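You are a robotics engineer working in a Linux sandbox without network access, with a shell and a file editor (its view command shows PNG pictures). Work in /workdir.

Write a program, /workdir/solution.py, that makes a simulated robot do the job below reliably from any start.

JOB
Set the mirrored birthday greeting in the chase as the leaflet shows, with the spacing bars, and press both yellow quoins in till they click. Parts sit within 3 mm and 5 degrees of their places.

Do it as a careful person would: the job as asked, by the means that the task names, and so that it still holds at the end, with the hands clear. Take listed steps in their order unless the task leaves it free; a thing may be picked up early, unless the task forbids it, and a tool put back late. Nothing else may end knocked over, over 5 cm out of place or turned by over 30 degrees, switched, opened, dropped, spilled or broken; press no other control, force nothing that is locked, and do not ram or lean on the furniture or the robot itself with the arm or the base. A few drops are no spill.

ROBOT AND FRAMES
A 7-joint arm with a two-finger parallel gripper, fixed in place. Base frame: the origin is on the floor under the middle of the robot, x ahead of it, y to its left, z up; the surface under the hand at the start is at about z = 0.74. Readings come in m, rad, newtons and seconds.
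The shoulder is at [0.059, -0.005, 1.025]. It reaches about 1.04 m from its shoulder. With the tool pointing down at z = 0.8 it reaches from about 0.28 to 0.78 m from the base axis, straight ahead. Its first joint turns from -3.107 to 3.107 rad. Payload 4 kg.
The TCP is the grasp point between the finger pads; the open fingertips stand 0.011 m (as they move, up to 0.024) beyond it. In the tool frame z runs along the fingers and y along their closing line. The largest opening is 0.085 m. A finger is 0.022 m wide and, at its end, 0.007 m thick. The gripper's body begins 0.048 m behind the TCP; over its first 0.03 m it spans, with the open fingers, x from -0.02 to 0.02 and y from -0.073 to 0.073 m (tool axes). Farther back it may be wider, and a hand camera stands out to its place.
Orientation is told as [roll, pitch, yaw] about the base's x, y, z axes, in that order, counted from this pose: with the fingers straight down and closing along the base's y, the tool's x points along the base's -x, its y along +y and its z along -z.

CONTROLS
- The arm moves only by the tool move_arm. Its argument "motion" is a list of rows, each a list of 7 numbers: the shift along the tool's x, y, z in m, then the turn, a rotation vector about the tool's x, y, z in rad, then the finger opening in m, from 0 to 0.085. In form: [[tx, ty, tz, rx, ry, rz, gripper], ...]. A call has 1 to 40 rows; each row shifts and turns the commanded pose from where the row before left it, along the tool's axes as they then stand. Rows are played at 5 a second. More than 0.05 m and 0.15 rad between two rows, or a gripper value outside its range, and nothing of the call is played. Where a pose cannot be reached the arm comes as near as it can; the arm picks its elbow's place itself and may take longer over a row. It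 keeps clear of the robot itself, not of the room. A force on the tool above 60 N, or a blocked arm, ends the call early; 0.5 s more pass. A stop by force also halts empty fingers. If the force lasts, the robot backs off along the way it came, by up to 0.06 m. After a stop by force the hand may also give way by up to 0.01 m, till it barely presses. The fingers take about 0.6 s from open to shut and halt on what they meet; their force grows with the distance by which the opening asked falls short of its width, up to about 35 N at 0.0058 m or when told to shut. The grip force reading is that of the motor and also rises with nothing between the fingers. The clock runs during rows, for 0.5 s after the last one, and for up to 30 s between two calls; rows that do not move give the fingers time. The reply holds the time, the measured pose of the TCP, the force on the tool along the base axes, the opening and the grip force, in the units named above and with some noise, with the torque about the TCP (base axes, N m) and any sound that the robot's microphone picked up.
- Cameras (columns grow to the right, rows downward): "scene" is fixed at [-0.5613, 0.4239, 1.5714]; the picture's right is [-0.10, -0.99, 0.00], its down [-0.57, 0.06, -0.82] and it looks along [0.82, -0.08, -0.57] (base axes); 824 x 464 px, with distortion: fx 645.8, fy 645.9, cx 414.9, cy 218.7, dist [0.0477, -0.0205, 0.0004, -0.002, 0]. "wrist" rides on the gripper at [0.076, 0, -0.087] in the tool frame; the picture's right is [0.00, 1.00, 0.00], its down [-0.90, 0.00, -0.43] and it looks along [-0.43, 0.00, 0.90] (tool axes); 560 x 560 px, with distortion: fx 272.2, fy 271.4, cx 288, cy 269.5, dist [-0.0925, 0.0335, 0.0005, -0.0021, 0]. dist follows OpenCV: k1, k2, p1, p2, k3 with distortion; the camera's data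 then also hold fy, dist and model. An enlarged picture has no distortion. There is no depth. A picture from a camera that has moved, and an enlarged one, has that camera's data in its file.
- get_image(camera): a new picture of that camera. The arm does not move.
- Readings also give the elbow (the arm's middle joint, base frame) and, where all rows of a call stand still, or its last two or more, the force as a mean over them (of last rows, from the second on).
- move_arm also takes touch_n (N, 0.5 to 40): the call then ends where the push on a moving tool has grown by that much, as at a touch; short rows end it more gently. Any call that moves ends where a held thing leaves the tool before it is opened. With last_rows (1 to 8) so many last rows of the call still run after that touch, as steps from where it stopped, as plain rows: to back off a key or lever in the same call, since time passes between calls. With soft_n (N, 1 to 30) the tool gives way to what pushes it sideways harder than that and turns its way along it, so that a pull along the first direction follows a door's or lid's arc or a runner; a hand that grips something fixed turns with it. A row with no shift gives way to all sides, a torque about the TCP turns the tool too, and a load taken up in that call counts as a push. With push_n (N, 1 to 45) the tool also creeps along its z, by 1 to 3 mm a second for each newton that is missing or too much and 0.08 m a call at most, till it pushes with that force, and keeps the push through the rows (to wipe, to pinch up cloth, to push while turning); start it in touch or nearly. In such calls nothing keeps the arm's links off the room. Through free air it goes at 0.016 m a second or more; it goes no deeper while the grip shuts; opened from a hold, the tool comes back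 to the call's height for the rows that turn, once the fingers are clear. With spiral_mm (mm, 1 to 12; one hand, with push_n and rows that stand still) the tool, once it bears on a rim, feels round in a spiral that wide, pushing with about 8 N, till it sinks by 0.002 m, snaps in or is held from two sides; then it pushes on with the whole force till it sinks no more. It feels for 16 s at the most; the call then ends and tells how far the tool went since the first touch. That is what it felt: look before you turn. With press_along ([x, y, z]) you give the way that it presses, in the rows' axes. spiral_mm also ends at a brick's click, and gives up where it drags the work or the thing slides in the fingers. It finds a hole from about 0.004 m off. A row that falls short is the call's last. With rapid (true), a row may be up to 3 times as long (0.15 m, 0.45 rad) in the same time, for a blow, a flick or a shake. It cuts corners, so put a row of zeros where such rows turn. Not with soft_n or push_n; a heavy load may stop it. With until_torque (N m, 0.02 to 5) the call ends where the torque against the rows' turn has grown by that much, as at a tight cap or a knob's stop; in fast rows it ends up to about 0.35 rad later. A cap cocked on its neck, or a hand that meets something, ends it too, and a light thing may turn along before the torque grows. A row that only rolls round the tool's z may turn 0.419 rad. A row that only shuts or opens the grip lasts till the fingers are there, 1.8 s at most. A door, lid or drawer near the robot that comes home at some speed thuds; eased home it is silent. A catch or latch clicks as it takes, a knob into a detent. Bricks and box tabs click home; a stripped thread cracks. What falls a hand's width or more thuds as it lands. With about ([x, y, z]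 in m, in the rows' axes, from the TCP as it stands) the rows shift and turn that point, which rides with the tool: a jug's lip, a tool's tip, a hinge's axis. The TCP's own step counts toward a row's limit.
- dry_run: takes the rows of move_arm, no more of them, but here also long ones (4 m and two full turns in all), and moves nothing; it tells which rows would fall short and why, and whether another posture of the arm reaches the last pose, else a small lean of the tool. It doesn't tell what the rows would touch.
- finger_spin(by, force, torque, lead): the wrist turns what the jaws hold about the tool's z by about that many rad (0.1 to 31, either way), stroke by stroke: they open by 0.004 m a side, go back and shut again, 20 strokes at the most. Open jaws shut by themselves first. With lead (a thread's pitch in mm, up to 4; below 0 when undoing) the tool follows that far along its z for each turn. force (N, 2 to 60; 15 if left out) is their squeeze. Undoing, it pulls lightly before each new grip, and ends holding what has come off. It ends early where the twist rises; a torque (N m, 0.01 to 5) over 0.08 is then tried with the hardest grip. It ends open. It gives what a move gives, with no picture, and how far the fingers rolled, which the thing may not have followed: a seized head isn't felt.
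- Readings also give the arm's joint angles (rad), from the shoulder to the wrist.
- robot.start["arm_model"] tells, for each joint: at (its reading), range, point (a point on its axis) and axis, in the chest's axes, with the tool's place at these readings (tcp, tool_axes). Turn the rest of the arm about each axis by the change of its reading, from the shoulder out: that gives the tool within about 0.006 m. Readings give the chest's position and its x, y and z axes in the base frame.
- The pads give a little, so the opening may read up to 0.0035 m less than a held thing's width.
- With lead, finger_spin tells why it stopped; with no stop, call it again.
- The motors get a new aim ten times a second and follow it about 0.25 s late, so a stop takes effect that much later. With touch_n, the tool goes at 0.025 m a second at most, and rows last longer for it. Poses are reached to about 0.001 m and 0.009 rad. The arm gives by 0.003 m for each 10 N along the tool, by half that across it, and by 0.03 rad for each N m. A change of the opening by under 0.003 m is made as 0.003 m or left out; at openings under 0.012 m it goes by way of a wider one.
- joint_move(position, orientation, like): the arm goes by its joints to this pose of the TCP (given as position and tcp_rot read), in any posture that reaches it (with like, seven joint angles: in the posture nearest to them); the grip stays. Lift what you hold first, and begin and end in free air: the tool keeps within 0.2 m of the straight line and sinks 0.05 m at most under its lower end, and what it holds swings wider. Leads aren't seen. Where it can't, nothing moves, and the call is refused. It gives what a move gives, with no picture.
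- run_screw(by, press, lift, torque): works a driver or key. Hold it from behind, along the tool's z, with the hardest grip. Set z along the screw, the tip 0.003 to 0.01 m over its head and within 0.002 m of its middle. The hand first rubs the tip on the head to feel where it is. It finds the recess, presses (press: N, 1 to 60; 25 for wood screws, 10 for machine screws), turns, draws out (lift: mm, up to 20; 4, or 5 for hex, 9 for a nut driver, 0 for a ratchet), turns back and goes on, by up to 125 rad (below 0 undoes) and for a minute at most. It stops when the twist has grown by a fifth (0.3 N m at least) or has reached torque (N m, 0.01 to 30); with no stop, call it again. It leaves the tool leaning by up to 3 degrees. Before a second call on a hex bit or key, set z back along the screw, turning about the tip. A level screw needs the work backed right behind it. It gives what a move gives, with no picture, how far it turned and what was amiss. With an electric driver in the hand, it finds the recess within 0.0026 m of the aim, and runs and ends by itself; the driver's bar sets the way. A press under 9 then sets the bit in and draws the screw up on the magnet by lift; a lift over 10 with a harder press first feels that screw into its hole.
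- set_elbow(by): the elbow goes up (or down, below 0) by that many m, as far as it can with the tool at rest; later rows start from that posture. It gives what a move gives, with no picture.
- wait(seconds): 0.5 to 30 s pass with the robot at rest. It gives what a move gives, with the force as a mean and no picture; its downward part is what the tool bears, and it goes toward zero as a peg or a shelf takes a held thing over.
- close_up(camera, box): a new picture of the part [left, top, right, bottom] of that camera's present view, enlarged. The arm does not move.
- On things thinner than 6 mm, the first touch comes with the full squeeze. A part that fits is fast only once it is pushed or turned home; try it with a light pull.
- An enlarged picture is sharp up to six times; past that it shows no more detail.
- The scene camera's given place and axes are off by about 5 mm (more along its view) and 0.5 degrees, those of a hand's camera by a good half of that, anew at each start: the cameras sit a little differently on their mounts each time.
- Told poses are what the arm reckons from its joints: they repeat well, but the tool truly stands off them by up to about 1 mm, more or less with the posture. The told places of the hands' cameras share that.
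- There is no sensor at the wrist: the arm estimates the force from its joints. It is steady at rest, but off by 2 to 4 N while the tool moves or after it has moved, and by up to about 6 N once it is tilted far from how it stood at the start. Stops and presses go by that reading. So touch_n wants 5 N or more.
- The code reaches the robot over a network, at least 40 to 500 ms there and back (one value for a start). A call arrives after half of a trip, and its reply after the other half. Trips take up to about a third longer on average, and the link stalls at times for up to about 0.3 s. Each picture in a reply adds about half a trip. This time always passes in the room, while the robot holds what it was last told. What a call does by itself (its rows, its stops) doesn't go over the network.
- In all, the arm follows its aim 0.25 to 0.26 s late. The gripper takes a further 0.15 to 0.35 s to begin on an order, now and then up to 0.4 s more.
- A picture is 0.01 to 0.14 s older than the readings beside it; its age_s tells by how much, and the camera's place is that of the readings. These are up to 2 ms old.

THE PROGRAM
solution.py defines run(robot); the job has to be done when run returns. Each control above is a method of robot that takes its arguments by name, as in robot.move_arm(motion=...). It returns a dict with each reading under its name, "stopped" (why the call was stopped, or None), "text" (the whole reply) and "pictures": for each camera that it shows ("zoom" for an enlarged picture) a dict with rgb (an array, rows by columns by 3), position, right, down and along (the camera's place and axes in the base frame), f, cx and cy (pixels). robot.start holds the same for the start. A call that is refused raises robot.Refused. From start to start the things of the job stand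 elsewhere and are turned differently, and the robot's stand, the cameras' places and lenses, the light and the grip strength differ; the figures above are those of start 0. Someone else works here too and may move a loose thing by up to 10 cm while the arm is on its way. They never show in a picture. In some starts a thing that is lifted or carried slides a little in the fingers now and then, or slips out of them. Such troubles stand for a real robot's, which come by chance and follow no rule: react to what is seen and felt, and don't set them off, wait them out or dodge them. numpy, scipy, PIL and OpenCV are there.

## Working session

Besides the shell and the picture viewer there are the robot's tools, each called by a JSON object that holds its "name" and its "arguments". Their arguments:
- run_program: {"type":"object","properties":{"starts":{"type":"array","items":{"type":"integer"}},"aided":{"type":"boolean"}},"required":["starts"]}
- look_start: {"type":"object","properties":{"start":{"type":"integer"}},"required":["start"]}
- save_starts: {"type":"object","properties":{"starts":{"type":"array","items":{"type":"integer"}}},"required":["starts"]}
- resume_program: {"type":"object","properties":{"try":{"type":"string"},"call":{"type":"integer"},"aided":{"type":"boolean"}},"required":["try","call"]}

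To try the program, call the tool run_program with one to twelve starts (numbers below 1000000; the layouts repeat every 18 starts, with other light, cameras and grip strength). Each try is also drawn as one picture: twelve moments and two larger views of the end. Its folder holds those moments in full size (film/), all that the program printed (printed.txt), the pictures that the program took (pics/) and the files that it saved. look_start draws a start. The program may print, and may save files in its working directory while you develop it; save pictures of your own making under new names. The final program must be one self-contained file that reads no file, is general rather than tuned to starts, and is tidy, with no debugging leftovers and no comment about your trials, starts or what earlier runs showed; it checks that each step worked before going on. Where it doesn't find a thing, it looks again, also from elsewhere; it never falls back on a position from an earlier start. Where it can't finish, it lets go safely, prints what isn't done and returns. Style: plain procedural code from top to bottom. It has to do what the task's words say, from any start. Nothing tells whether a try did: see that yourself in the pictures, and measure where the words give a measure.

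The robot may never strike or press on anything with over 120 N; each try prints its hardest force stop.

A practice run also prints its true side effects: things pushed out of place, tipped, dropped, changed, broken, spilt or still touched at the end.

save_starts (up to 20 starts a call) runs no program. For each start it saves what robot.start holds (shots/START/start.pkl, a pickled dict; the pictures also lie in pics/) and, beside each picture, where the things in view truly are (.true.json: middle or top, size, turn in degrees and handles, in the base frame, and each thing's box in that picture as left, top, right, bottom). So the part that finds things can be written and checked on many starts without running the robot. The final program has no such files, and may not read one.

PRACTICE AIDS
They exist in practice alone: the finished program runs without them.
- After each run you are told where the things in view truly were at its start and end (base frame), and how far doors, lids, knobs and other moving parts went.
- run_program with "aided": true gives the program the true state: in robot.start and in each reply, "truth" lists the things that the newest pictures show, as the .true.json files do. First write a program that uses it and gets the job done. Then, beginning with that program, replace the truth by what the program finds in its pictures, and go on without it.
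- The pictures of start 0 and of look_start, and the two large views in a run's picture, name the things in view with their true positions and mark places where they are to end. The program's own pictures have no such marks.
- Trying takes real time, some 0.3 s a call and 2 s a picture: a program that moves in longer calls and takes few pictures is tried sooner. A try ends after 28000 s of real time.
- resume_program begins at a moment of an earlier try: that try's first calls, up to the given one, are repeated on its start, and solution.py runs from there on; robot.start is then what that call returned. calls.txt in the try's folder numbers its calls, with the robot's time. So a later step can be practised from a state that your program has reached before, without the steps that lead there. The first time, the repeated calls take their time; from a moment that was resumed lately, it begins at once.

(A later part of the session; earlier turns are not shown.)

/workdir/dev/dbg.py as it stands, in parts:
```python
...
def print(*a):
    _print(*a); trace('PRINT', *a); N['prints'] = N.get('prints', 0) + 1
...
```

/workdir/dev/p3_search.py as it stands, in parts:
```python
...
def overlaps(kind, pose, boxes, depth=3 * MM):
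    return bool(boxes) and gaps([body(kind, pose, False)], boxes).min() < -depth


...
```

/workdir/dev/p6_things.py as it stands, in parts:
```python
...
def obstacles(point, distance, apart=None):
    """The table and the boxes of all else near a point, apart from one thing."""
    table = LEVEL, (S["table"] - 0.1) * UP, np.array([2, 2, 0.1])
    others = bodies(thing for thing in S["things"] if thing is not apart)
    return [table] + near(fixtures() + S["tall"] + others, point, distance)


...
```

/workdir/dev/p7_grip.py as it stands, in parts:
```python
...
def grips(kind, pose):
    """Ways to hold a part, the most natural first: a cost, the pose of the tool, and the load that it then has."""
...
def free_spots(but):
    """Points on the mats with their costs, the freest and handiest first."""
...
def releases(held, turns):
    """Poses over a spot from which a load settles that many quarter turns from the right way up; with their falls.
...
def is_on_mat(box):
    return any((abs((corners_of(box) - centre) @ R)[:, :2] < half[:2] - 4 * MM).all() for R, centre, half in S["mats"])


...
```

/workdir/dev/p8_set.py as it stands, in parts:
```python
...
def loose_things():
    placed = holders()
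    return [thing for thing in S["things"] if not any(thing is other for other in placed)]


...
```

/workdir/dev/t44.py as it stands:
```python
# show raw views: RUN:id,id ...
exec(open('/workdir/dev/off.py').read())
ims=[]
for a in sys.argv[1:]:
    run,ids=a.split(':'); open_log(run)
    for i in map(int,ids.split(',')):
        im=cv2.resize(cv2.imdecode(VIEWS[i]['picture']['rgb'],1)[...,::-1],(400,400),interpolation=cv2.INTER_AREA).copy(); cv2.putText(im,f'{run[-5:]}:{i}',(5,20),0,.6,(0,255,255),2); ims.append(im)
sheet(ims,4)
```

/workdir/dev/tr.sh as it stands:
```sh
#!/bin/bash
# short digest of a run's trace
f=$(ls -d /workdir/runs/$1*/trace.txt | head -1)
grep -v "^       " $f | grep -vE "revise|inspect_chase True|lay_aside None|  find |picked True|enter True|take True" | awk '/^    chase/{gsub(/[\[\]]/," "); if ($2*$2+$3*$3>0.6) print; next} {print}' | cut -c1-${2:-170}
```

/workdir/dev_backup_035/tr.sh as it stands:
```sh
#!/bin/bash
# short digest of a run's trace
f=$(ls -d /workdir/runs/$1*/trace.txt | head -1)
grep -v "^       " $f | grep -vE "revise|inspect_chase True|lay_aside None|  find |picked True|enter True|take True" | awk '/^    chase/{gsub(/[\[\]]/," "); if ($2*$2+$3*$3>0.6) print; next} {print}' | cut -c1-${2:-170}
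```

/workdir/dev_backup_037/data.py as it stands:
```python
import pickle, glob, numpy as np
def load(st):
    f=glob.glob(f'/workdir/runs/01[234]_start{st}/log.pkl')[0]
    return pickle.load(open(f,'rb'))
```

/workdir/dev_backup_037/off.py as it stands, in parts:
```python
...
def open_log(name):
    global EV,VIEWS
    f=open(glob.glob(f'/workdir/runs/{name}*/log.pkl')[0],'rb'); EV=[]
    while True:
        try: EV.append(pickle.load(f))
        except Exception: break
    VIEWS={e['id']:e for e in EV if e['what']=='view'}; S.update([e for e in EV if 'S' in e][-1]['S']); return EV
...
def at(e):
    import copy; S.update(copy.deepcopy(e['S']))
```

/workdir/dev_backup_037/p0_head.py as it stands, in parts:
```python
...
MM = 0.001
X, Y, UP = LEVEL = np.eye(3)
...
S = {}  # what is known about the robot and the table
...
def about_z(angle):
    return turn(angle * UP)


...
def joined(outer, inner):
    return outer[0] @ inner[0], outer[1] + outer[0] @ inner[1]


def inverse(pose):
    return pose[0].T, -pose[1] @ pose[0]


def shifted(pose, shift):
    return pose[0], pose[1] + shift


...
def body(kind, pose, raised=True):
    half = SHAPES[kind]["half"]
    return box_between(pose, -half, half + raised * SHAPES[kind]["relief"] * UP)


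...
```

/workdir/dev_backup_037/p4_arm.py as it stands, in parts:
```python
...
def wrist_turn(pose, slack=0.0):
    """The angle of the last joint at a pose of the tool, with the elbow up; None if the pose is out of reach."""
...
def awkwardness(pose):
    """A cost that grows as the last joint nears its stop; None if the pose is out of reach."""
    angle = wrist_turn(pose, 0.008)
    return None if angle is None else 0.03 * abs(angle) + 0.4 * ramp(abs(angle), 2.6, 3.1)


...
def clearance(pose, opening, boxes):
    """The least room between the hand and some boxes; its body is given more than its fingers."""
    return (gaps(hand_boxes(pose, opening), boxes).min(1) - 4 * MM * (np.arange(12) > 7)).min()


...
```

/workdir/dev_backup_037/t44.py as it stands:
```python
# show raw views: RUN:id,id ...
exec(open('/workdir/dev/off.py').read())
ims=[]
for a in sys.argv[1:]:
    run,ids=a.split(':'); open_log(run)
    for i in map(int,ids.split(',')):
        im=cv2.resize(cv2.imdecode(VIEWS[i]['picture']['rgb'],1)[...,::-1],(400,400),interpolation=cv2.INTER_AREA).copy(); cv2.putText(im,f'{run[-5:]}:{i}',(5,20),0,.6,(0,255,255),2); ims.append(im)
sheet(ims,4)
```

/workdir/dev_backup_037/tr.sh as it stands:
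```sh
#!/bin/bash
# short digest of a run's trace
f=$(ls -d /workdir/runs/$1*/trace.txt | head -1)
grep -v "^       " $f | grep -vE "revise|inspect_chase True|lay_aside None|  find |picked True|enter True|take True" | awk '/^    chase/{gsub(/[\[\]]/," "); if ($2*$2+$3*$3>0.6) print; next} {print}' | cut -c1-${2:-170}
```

```bash
cd /workdir/dev && cat > t53.py <<'E'
exec(open('/workdir/dev/off.py').read())
from collections import Counter
open_log('038_start30011'); e=[e for e in EV if e['what']=='step' and e['step']==21][0]; at(e)
S['reply']={'joint angles':[0]*7}
thing=[t for t in S['things'] if t['kind']=='brown bar'][0]; print(thing['pose'],[ (m[1],m[2]) for m in S['mats']],S['topples'])
print([(t['kind'],np.round(t['pose'][1][:2]*1e3)) for t in loose_things()])
spots=free_spots([]); C=Counter()
held=[h for c,p,h in grips('brown bar',thing['pose'])][0]
R=list(releases(held,0)); print(len(R),[f for _,f in R])
kind,grip=held['kind'],inverse(held['pose'])
for (lying,fall),(k,(cost,spot)) in product(R,enumerate(spots)):
    boxes=[box for box in obstacles(spot,0.25,thing) if box[1][2]+box[2][2]>spot[2]+MM]
    for step in range(12):
        part=joined((about_z(step*np.pi/6),spot),lying); pose=joined(part,grip)
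        why='mat' if not is_on_mat(body(kind,part)) else 'reach' if awkwardness(pose) is None or wrist_turn(shifted(pose,0.05*UP),5*MM) is None else 'overlap' if overlaps(kind,part,boxes,-8*MM) else 'hand' if clearance(pose,held['width']+0.012,boxes)<=2*MM else 'ok'
        C[why,k<25]+=1
print(C)
E
python3 t53.py; python3 t44.py 038_start30011:137,132 038_start30012:$(awk '/^STEP 49/,/^STEP 50/' /workdir/runs/038_start30012/trace.txt | grep revise | tail -1 | sed 's/.*revise \[\([0-9]*\), \([0-9]*\).*/\1,\2/')
```

```text
(array([[ 0.5 , -0.  , -0.87],
       [-0.87, -0.  , -0.5 ],
       [-0.  ,  1.  , -0.  ]]), array([0.7 , 0.12, 0.75])) [(array([0.74, 0.16, 0.74]), array([0.12, 0.12, 0.  ])), (array([0.33, 0.55, 0.74]), array([0.12, 0.12, 0.  ]))] 0
[('T', array([260., 512.])), ('Y', array([409., 565.])), ('A', array([215., 464.])), ('H', array([292., 682.])), ('B', array([472., 565.])), ('I', array([303., 490.])), ('quoin', array([697., -52.])), ('quoin', array([771., -43.])), ('silver bar', array([773., 188.])), ('red bar', array([785., 119.])), ('R', array([835.,  42.])), ('D', array([604., 166.])), ('brown bar', array([695., 115.]))]
2 [np.float64(0.005319598709463441), np.float64(0.005319598709463427)]
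Counter({('mat', False): 1504, ('mat', True): 488, ('reach', False): 186, ('reach', True): 74, ('overlap', False): 58, ('overlap', True): 34, ('ok', True): 4, ('hand', False): 4})
```

View /workdir/v/a.png

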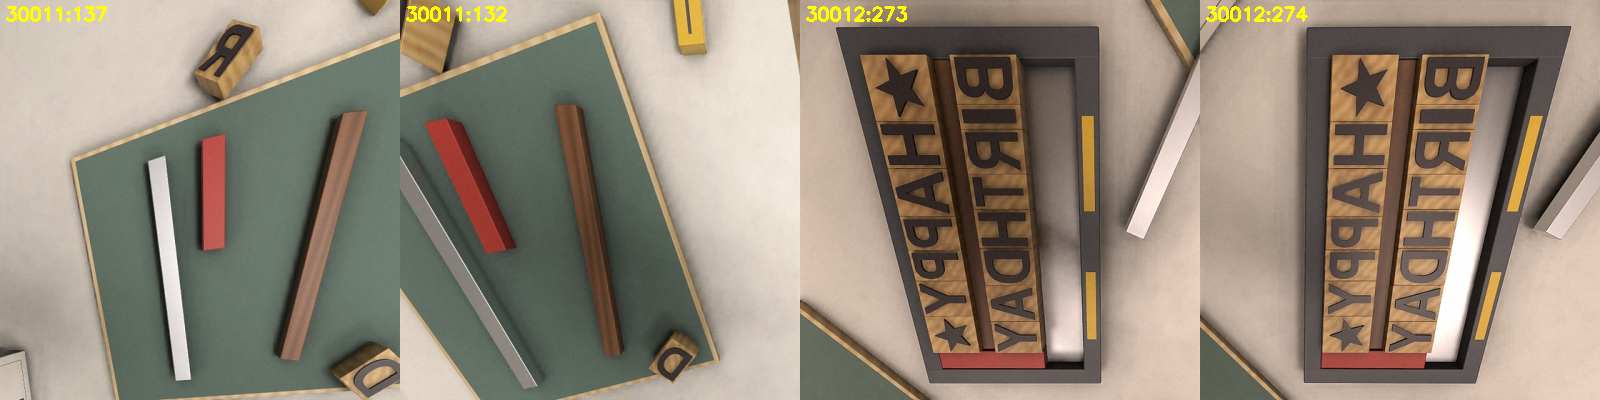

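```bash
cd /workdir/runs && cat ../dev/j_bars.py; for f in */trace.txt; do grep -E "^  pick (bro|red)" $f | awk -v f=${f%%/*} '{k=substr($2,1,3); t=""; for(i=1;i<=NF;i++) if($i ~ /^t[0-9]+$/) t=$i; s[k]=s[k]" "t; if (t ~ /t(8|9|10)[0-9]$/) r[k]=1} END{for(k in r) print f,k,s[k]}'; done | cut -c1-140
```

```text
def next_step():
    log('step', S=state(), step=0)
    for kind in ('red bar', 'brown bar', 'silver bar', 'quoin'):
        t = find(kind); print(told(t))
    return False
028_start61 red  t91 t0
029_start79 red  t91 t1
032_start133 red  t90 t1
034_start4003 red  t90 t0 t0
034_start9016 red  t0 t90 t0
037_start30000 red  t178 t180 t180 t1 t1 t90 t0 t0 t15 t1 t0
037_start30001 bro  t4 t85 t179 t1 t2 t1
037_start30003 red  t179 t179 t91 t1
037_start30004 red  t0 t1 t42 t91 t0
038_start30008 bro  t1 t89 t4 t2 t88 t6 t90 t5 t91 t2
038_start30010 bro  t3 t2 t92 t179 t89 t2 t92 t2 t92 t4 t94 t3 t87 t4 t94 t2
038_start30011 bro  t8 t8 t93 t0 t90 t92 t92 t92 t88 t92 t87 t89 t88 t90 t88 t92 t92
038_start30013 red  t90 t2 t1
```

```bash
cd /workdir/dev && awk '/DROP P/{c++} c>=1' /workdir/runs/038_start30015/trace.txt | grep -v revise | head -64 | cut -c1-150 | sed 's/F \[.*\] w/w/'; ./tr.sh 038_start30013 130 | awk '/STEP 57/{c++} c>=1' | head -14
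```

```text
  DROP P 5 16
PRINT The letter P slipped out of the fingers.
       195 move 16 t 431.7 p [ 0.4 28.5 57.4] w 0.0 j [ 0.55 -1.2 ]  
  enter False
  lay_aside None
       196 move 28 t 438.8 p [532.7 374.  913. ] w 0.0852 j [-0.22  1.54]  
       198 move 10 t 441.8 p [421.2 273.4 912.8] w 0.0852 j [-0.24  1.54]  
    chase [-0.02  0.06] -0.00
       200 move 28 t 449.1 p [359.3 341.3 913.3] w 0.0852 j [ 0.54 -1.4 ]  
       201 set_ 0 t 450.4 p [359.4 341.6 913.2] w 0.0852 j [ 0.35 -1.5 ]  
       203 move 10 t 453.4 p [469.7 443.1 912.4] w 0.0852 j [ 0.33 -1.5 ]  
  inspect_chase True
STEP 8 call 204 slot 3 P None None cpu 32
       205 move 18 t 458.9 p [ 53.7 382.9 855.6] w 0.0852 j [ 0.09 -1.62]  
       207 move 10 t 461.9 p [ 66.4 538.2 854.8] w 0.0852 j [ 0.11 -1.57]  
  examine T:0.72 at(113.9,456.3,17.6) y174.6 t23
       209 move 26 t 468.4 p [599.1 117.1 857.3] w 0.0852 j [-0.37  1.28]  
       210 set_ 0 t 469.7 p [599.  117.3 857.5] w 0.0852 j [-0.18  1.4 ]  
       212 move 10 t 472.7 p [444.1  94.2 856.5] w 0.0852 j [-0.21  1.32]  
  examine D:0.78 at(513.0,161.8,19.9) y92.1 t1
       214 move 11 t 476.5 p [618.2  47.2 857.9] w 0.0852 j [-0.16  1.45]  
       216 move 10 t 479.5 p [463.8  39.6 857. ] w 0.0852 j [-0.19  1.4 ]  
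  examine R:0.84 at(539.3,94.6,20.0) y-83.0 t0
       218 move 24 t 485.6 p [361.5 656.4 862.2] w 0.0852 j [-0.35  1.22]  
       219 set_ 0 t 487.1 p [361.4 656.5 862.7] w 0.0852 j [-0.11  1.29]  
       221 move 10 t 490.1 p [267.1 544.9 857.4] w 0.0852 j [-0.09  1.21]  
  examine H:0.89 at(272.8,639.7,20.1) y141.2 t0
       223 move 7 t 492.7 p [309.5 580.6 857.2] w 0.0852 j [-0.07  1.18]  
       225 move 10 t 495.7 p [202.  469.3 856.9] w 0.0852 j [-0.07  1.06]  
  examine I:0.85 at(216.4,562.8,20.4) y136.0 t0
       227 move 12 t 499.2 p [331.5 289.9 849.3] w 0.0852 j [0.03 1.08]  
       229 move 28 t 506.6 p [152.4 348.6 848.6] w 0.0852 j [ 0.49 -2.26]  
       231 move 39 t 515.8 p [255.8 458.3 848.2] w 0.0852 j [-0.79  1.74]  
       232 set_ 0 t 517.8 p [255.9 458.4 848.6] w 0.0852 j [-0.22  2.12]  
       234 move 13 t 521.4 p [332.1 211.4 849. ] w 0.0852 j [-0.24  2.62]  
  examine P:0.72 at(242.0,319.1,10.8) y87.5 t91
  find P:0.72 at(242.0,319.1,10.8) y87.5 t91
  pick P:0.72 at(242.0,319.1,10.8) y87.5 t91 lean 37 w 36 open 54 askew 0.4 tip [-9.  0.  0.]
       236 move 40 t 534.2 p [269.9 298.6 826.5] w 0.0544 j [ 0.43 -0.63]  
       237 move 5 t 535.9 p [264.4 307.1 809.9] w 0.0544 j [ 0.44 -0.97]  
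       238 set_ 0 t 537.1 p [264.  307.4 810.3] w 0.0544 j [ 0.33 -1.  ]  
       239 move 12 touch_n=7 t 540.2 p [249.7 307.1 778.1] w 0.0544 j [ 0.28 -0.85]  
       240 move 3 t 542.3 p [249.6 307.  778.2] w 0.0 j [ 0.28 -0.85]  
       241 move 3 t 544.2 p [249.7 307.  778.3] w 0.0544 j [ 0.28 -0.85]  
       242 move 7 t 546.2 p [269.3 307.  823.9] w 0.0544 j [ 0.34 -1.06]  
PRINT The grip on the letter P missed.
  picked False
  take False
  lay_aside None
       243 move 39 t 554.8 p [532.1 375.  911.8] w 0.0852 j [-0.15  1.57]  
       245 move 10 t 557.8 p [421.1 273.2 912.9] w 0.0852 j [-0.16  1.58]  
    chase [ 0.27 -0.15] 0.01
       247 move 28 t 565.0 p [359.4 341.1 913.2] w 0.0852 j [ 0.61 -1.35]  
       248 set_ 0 t 566.3 p [359.6 341.2 913.3] w 0.0852 j [ 0.44 -1.45]  
       250 move 10 t 569.3 p [469.9 442.2 911.6] w 0.0852 j [ 0.41 -1.46]  
       251 set_ 0 t 570.6 p [470.2 442.3 912. ] w 0.0852 j [ 0.24 -1.54]  
  inspect_chase True
STEP 9 call 252 slot 3 P None None cpu 40
       253 move 22 t 577.2 p [316.9 262.6 848. ] w 0.0852 j [-0.39  0.46]  
       255 move 10 t 580.2 p [162.3 268.9 848.5] w 0.0852 j [-0.42  0.05]  
       257 move 17 t 585.0 p [301.1 446.  847.8] w 0.0852 j [-0.77  1.52]  
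       258 set_ 0 t 587.0 p [301.1 446.  848. ] w 0.0852 j [-0.23  1.88]  
       260 move 13 t 590.6 p [290.2 187.5 848.4] w 0.0852 j [-0.25  2.26]  
  examine P:0.73 at(223.8,336.0,10.8) y-74.5 t90
STEP 57 call 1002 slot 13 D D:0.93 in(-16.0,-8.3,6.5) y-0.2 t0 [-1.08  0.07  0.01] cpu 168
  push_for None
  drag_for None
  push_for (0.055, array([ -1.6 , -79.91,   9.51]), array([-0.  ,  5.81, -0.  ]), -180)
STEP 58 call 1011 slot 17 silver bar sil:0.62 in(-2.7,-36.2,3.0) y-179.9 t0 [-2.7  -2.88 -0.  ] cpu 170
  push_for (0.055, array([ -2.69, -80.18,   9.51]), array([-0.  ,  6.08, -0.  ]), -180)
STEP 59 call 1019 slot 17 silver bar sil:0.62 in(-2.6,-36.0,3.0) y-180.0 t0 [-2.64 -2.62 -0.  ] cpu 172
  push_for (0.055, array([ -2.63, -79.95,   9.51]), array([-0.  ,  5.85, -0.  ]), -180)
STEP 60 call 1027 slot 17 silver bar sil:0.62 in(-2.6,-35.9,3.0) y-179.9 t0 [-2.6  -2.62 -0.  ] cpu 175
  push_for (0.055, array([ -2.59, -79.9 ,   9.51]), array([-0. ,  5.8, -0. ]), -180)
STEP 61 call 1035 slot 17 silver bar sil:0.61 in(-2.6,-36.0,3.0) y-180.0 t0 [-2.65 -2.71  0.  ] cpu 177
  push_for (0.055, array([ -2.64, -80.03,   9.51]), array([-0.  ,  5.93, -0.  ]), -180)
STEP 62 call 1043 slot 17 silver bar sil:0.61 in(-2.7,-36.1,3.0) y-179.9 t0 [-2.72 -2.83  0.  ] cpu 179
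  push_for (0.055, array([ -2.7 , -80.11,   9.51]), array([-0.  ,  6.01, -0.  ]), -180)
```

```bash
cd /workdir/dev && awk '/^STEP 9 /{c++} c>=1' /workdir/runs/038_start30015/trace.txt | grep -v revise | sed -n '7,26p' | cut -c1-150 | sed 's/F \[.*\] w/w/'; ./tr.sh 038_start30015 120 | sed -n '1,400p' | grep -n -E "STEP [5-7] |pick P|DROP" | head; a=$(awk '/^STEP 8 /,/^STEP 9 /' /workdir/runs/038_start30015/trace.txt | grep -B6 "examine P" | grep revise | tail -1 | sed 's/.*revise \[\([0-9]*\), \([0-9]*\).*/\1,\2/'); b=$(awk '/^STEP 9 /,/^STEP 10 /' /workdir/runs/038_start30015/trace.txt | grep -B6 "examine P" | grep revise | tail -1 | sed 's/.*revise \[\([0-9]*\), \([0-9]*\).*/\1,\2/'); python3 t44.py 038_start30015:$a,$b
```

```text
  examine P:0.73 at(223.8,336.0,10.8) y-74.5 t90
  find P:0.73 at(223.8,336.0,10.8) y-74.5 t90
  pick P:0.73 at(223.8,336.0,10.8) y-74.5 t90 lean 0 w 36 open 54 askew 0 tip [-0.5  0.   0. ]
       262 move 17 t 599.0 p [224.1 336.3 796.2] w 0.0544 j [0.26 0.33]  
       263 move 8 touch_n=7 t 601.3 p [224.8 335.9 775. ] w 0.0544 j [0.23 0.35]  
       264 move 3 t 603.0 p [224.7 335.9 774.8] w 0.036 j [0.23 0.35]  
       265 move 7 t 605.1 p [224.8 336.  823.7] w 0.036 j [0.31 0.32]  
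  picked True
  take True
  enter False
    load 86 True shift [-0.48  0.36  0.41] turn [-0.   -0.59  0.02]
       267 move 12 t 608.5 p [145.8 564.4 812.8] w 0.036 j [ 0.61 -1.04]  
       268 set_ 0 t 610.1 p [146.1 564.3 813. ] w 0.036 j [ 0.36 -1.19]  
       269 move 17 touch_n=6 t 614.2 p [144.8 563.9 783.9] w 0.036 j [ 0.35 -1.2 ] stopped in row 17: the force on the tool changed
       270 move 3 t 615.9 p [144.8 564.  783.9] w 0.048 j [ 0.35 -1.2 ]  
       271 move 4 t 617.4 p [144.9 564.2 811.4] w 0.048 j [ 0.36 -1.21]  
  lay_aside None
       272 move 22 t 622.5 p [532.1 374.3 911.4] w 0.0848 j [-0.25  1.52]  
       274 move 10 t 625.5 p [421.5 272.9 912.2] w 0.0848 j [-0.3   1.52]  
    chase [-0.25 -0.04] 0.00
5:  DROP * 13 22
23:STEP 5 call 156 slot 2 A None None cpu 27
27:STEP 6 call 174 slot 2 A A:1.00 in(24.2,28.3,6.5) y-0.1 t0 [ -6.86 -11.27   0.  ] cpu 28
30:STEP 7 call 186 slot 3 P None None cpu 29
32:  pick P:0.79 at(527.2,-4.8,11.4) y12.0 t0 lean 0 w 36 open 54 askew 0 tip [0.  0.  0.5]
33:  DROP P 5 16
43:  pick P:0.72 at(242.0,319.1,10.8) y87.5 t91 lean 37 w 36 open 54 askew 0.4 tip [-9.  0.  0.]
49:  pick P:0.73 at(223.8,336.0,10.8) y-74.5 t90 lean 0 w 36 open 54 askew 0 tip [-0.5  0.   0. ]
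54:  pick P:0.70 at(144.5,564.6,19.8) y10.4 t90 lean 30 w 36 open 54 askew 0 tip [-0.5  0.   0. ]
61:  pick P:0.83 at(462.9,64.4,11.3) y144.1 t0 lean 0 w 36 open 54 askew 0 tip [0.  0.  0.5]
```

View /workdir/v/a.png

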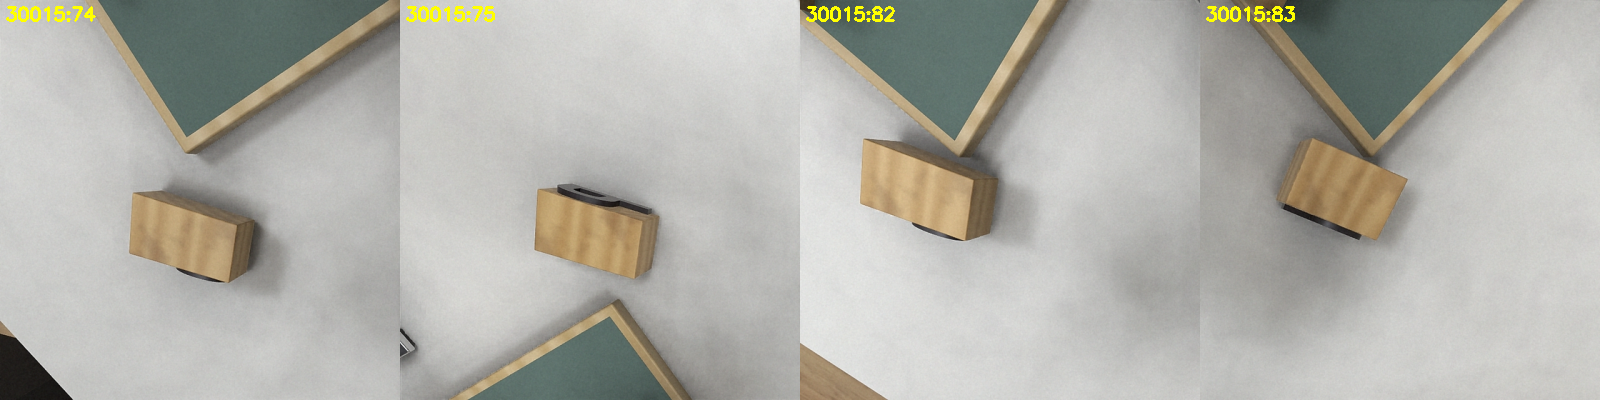

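```bash
cd /workdir/dev && awk '/pick P:0.70 at\(144/{c++} c>=1' /workdir/runs/038_start30015/trace.txt | grep -v revise | head -18 | cut -c1-190 | sed 's/F \[.*\] w/w/'; echo; grep -h -B1 -A0 "slipped" /workdir/runs/03[2-8]*/trace.txt | grep -c . ; for f in /workdir/runs/03[2-8]*/trace.txt; do grep -v "revise" $f | awk -v f=$(basename $(dirname $f)) '/^  pick /{p=$0; d=0} /DROP/{d=1} /slipped/{ if(!d){getline n; print f, substr(p,8,62), "|", substr(n,8,70)} }' | sed 's/F \[.*//' ; done
```

```text
  pick P:0.70 at(144.5,564.6,19.8) y10.4 t90 lean 30 w 36 open 54 askew 0 tip [-0.5  0.   0. ]
       291 move 13 t 663.2 p [132.2 564.7 798.4] w 0.054 j [0.23 1.18]  
       292 move 7 touch_n=7 t 665.3 p [132.8 564.6 779.4] w 0.054 j [0.23 1.16]  
       293 move 3 t 667.2 p [132.8 564.8 779.9] w 0.036 j [0.23 1.16]  
PRINT The letter P slipped out of the fingers.
       294 move 6 t 669.1 p [132.9 564.8 821.1] w 0.0248 j [0.22 1.2 ] stopped in row 6: the held thing left the tool; the commanded pose is  
  picked False
  take False
  lay_aside None
       295 move 19 t 674.2 p [532.1 374.4 913.4] w 0.0852 j [0.09 1.69]  thud
       297 move 10 t 677.2 p [421.1 273.3 912.7] w 0.0852 j [0.09 1.71]  
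    chase [-0.03  0.12] -0.00
       299 move 28 t 684.5 p [359.3 341.9 912.9] w 0.0852 j [ 0.88 -1.21]  
       300 set_ 0 t 686.5 p [359.1 341.9 913. ] w 0.0852 j [ 0.35 -1.5 ]  
       302 move 10 t 689.5 p [470.1 442.2 912.2] w 0.0852 j [ 0.33 -1.5 ]  
  inspect_chase True
STEP 11 call 303 slot 3 P None None cpu 50
       304 move 18 t 695.2 p [178.2 477.2 853.6] w 0.0852 j [-0.14 -0.46]  

509
032_start121 sil:0.88 at(665.4,223.9,15.8) y134.0 t0 lean 0 w 14 open 32 as | 758 move 27 t 1655.8 p [588.8 277.9 822.4] 
032_start125 T:0.86 at(247.2,482.5,20.4) y-150.0 t0 lean 0 w 36 open 54 ask | 557 move 18 t 1344.0 p [329.6 429.4 825.5] 
032_start125 quo:0.88 at(753.0,27.7,18.3) y34.4 t0 lean 15 w 16 open 34 ask | 837 move 20 t 1981.9 p [685.3  85.6 825.2] 
032_start126 A:0.75 at(256.4,374.2,16.5) y6.2 t17 lean 10 w 36 open 54 aske | 643 move 26 t 1448.2 p [409.8 346.  829.2] 
032_start131 Y:0.83 at(351.6,509.4,19.8) y64.0 t1 lean 1 w 36 open 54 askew | 246 move 18 t 515.2 p [438.8 478.7 825.3] 
032_start131 sil:0.92 at(772.5,186.1,15.7) y134.0 t0 lean 15 w 14 open 32 a | 728 move 6 t 1467.9 p [767.9 191.1 813.7] 
032_start133 P:0.83 at(576.5,215.5,20.4) y-78.5 t0 lean 0 w 36 open 54 aske | 211 move 6 t 460.4 p [576.3 215.3 824.1] 
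032_start133 sil:0.92 at(528.7,-363.4,16.3) y89.0 t0 lean 15 w 14 open 32 a | 765 move 30 t 1584.8 p [ 509.9 -308.6  836.3] 
032_start134 *:0.84 at(478.4,37.1,11.0) y-15.2 t0 lean 0 w 36 open 54 askew | 81 move 19 t 188.8 p [77.5 27.1 58.5] 
032_start134 A:0.86 at(214.1,441.3,20.0) y-136.7 t0 lean 0 w 36 open 54 ask | 161 move 6 t 361.1 p [213.7 440.8 822.3] 
032_start134 P:0.85 at(291.1,603.7,20.0) y157.6 t0 lean 0 w 36 open 54 aske | 239 move 14 t 530.7 p [329.6 541.  824.6] 
032_start136 Y:0.85 at(402.4,223.9,20.1) y-92.9 t0 lean 0 w 36 open 54 aske | 671 move 11 t 1388.2 p [478.9  91.  824.1] 
033_start137 H:0.90 at(281.6,538.7,20.2) y-74.5 t0 lean 0 w 36 open 48 aske | 125 move 17 t 281.3 p [41.6 28.7 75. ] 
033_start137 Y:0.87 at(403.8,461.5,20.1) y-144.7 t0 lean 0 w 36 open 54 ask | 705 move 17 t 1531.6 p [412.7 415.7 824.9] 
033_start137 sil:0.81 at(901.4,140.8,6.5) y126.3 t0 lean 34 w 14 open 26 as | 796 move 39 t 1725.8 p [806.5 128.5 897.8] 
033_start137 quo:0.70 at(724.5,-117.1,8.7) y123.5 t1 lean 15 w 16 open 34 a | 900 move 30 t 1970.9 p [-40.8 -57.3  59.2] 
033_start138 D:0.74 at(643.4,242.4,17.0) y-165.1 t15 lean 15 w 36 open 54 a | 506 move 23 t 1025.0 p [606.  263.5 830. ] 
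033_start140 D:0.81 at(507.9,193.0,20.0) y-51.1 t1 lean 1 w 36 open 54 aske | 539 move 14 t 1137.4 p [476.9 308.2 824.1] 
033_start141 *:0.82 at(380.5,-271.8,20.1) y-4.5 t0 lean 0 w 36 open 54 aske | 82 move 22 t 194.6 p [76.7 27.3 57.6] 
033_start141 bro:0.56 at(587.9,-385.6,16.7) y90.1 t0 lean 0 w 12 open 30 as | 295 move 16 t 643.8 p [ 559.1 -236.6  818.3] 
033_start141 quo:0.81 at(308.9,-394.2,8.6) y36.5 t0 lean 0 w 16 open 34 ask | 706 move 7 t 1490.4 p [ 309.2 -394.3  822.3] 
034_start12011 sil:0.91 at(772.1,187.7,15.5) y134.0 t0 lean 15 w 14 open 32 a | 737 move 13 t 1747.2 p [644.4 278.2 826.3] 
034_start4003 D:0.78 at(409.8,-260.2,20.3) y-57.9 t1 lean 1 w 36 open 54 ask | 570 move 11 t 1150.7 p [ 91.7 -51.8  75.2] 
034_start4003 red:0.86 at(539.0,282.3,16.3) y89.8 t0 lean 0 w 16 open 34 ask | 719 move 13 t 1443.1 p [473.2 137.5 821.4] 
034_start9016 red:0.83 at(568.5,114.3,16.2) y115.0 t0 lean 0 w 16 open 34 as | 719 move 6 t 1453.1 p [533.7  98.5 820.6] 
034_start9016 sil:0.91 at(690.2,123.3,15.4) y135.2 t0 lean 0 w 14 open 32 as | 787 move 6 t 1584.7 p [689.5 123.3 808.1] 
036_start20003 Y:0.84 at(348.2,509.1,20.4) y64.1 t0 lean 0 w 36 open 54 askew | 246 move 18 t 517.7 p [-44.8  27.6  74.1] 
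036_start20003 quo:0.81 at(768.9,-42.4,8.8) y76.3 t1 lean 1 w 16 open 34 aske | 797 move 22 t 1608.3 p [698.8  74.2 824.9] 
036_start20007 *:0.84 at(580.5,-37.9,11.1) y175.2 t0 lean 0 w 36 open 54 aske | 81 move 22 t 187.1 p [75.4 27.4 56.6] 
036_start20007 bro:0.56 at(778.0,186.5,12.7) y1.2 t4 lean 11 w 12 open 30 ask | 417 move 16 t 947.1 p [663.6 245.3 827.6] 
036_start20009 sil:0.86 at(697.3,123.8,15.6) y-120.0 t0 lean 0 w 14 open 32 a | 740 move 18 t 1825.8 p [657.  155.1 821.3] 
037_start30000 H:0.71 at(403.9,535.0,16.1) y143.9 t17 lean 9 w 36 open 54 ask | 748 move 17 touch_n=6 t 1550.2 p [372.9 460.2 796.5] 
037_start30000 red:0.75 at(591.1,81.7,16.7) y-90.1 t1 lean 1 w 16 open 34 ask | 1245 move 6 t 2578.5 p [553.6  81.5 821.2] 
037_start30002 P:0.63 at(547.4,81.2,15.8) y170.8 t16 lean 16 w 36 open 54 ask | 181 move 15 t 437.0 p [507.3 211.2 826.3] 
037_start30003 red:0.80 at(435.3,-188.8,16.4) y-91.1 t179 lean 1 w 16 open 34 | 824 move 6 t 1860.8 p [ 397.1 -188.2  813.3] 
037_start30007 D:0.63 at(349.1,-311.1,12.9) y-89.7 t90 lean 34 w 36 open 54 a | 125 move 7 t 284.2 p [ 363.4 -296.4  814.4] 
037_start30007 Y:0.93 at(529.0,121.8,20.2) y8.8 t0 lean 0 w 36 open 54 askew  | 442 move 30 t 1030.8 p [ 521.6 -100.1  825.2] 
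038_start30009 P:0.73 at(539.4,-16.5,11.4) y-55.9 t0 lean 0 w 36 open 54 aske | 326 move 19 t 691.2 p [-1.2 27.7 59. ] 
038_start30009 D:0.82 at(461.7,161.5,20.3) y51.2 t0 lean 0 w 36 open 54 askew | 891 move 11 t 1908.4 p [381.  271.8 823.9] 
038_start30009 sil:0.89 at(204.6,529.0,16.1) y89.7 t0 lean 0 w 14 open 32 ask | 1234 move 13 t 2622.8 p [270.4 445.1 822.8] 
038_start30010 bro:0.57 at(356.6,473.9,14.4) y60.4 t92 lean 2 w 14 open 32 as | 461 move 10 t 985.1 p [343.8 478.  813.4] 
038_start30015 P:0.70 at(144.5,564.6,19.8) y10.4 t90 lean 30 w 36 open 54 ask | 294 move 6 t 669.1 p [132.9 564.8 821.1] 
```

```bash
cd /workdir/runs && for f in 03[0-8]*/trace.txt; do grep -E "^  pick |missed|^  picked" $f; done | awk '/^  pick /{k=($2 ~ /^(bro|red|sil)/)?"bar":($2 ~ /^quo/)?"quoin":"block"; for(i=1;i<=NF;i++){ if($i=="askew") a=$(i+1); if($i=="lean") l=$(i+1)}; key=k" askew "a" lean "(l<22?"<22":l<40?"<40":">=40"); n[key]++} /missed/{m[key]++} END{for(k in n) print k, n[k], "missed", m[k]+0}' | sort
```

```text
bar askew 0 lean <22 328 missed 1
bar askew 0 lean <40 7 missed 0
bar askew 0 lean >=40 1 missed 0
bar askew 0.15 lean <22 4 missed 0
bar askew 0.15 lean <40 1 missed 1
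bar askew 0.3 lean <40 8 missed 0
bar askew 0.4 lean <22 1 missed 0
bar askew 0.4 lean <40 6 missed 0
block askew 0 lean <22 1153 missed 24
block askew 0 lean <40 97 missed 1
block askew 0 lean >=40 5 missed 0
block askew 0.15 lean <22 19 missed 1
block askew 0.15 lean <40 6 missed 1
block askew 0.3 lean <40 11 missed 1
block askew 0.4 lean <40 7 missed 5
quoin askew 0 lean <22 142 missed 0
quoin askew 0 lean <40 4 missed 0
quoin askew 0 lean >=40 5 missed 0
```

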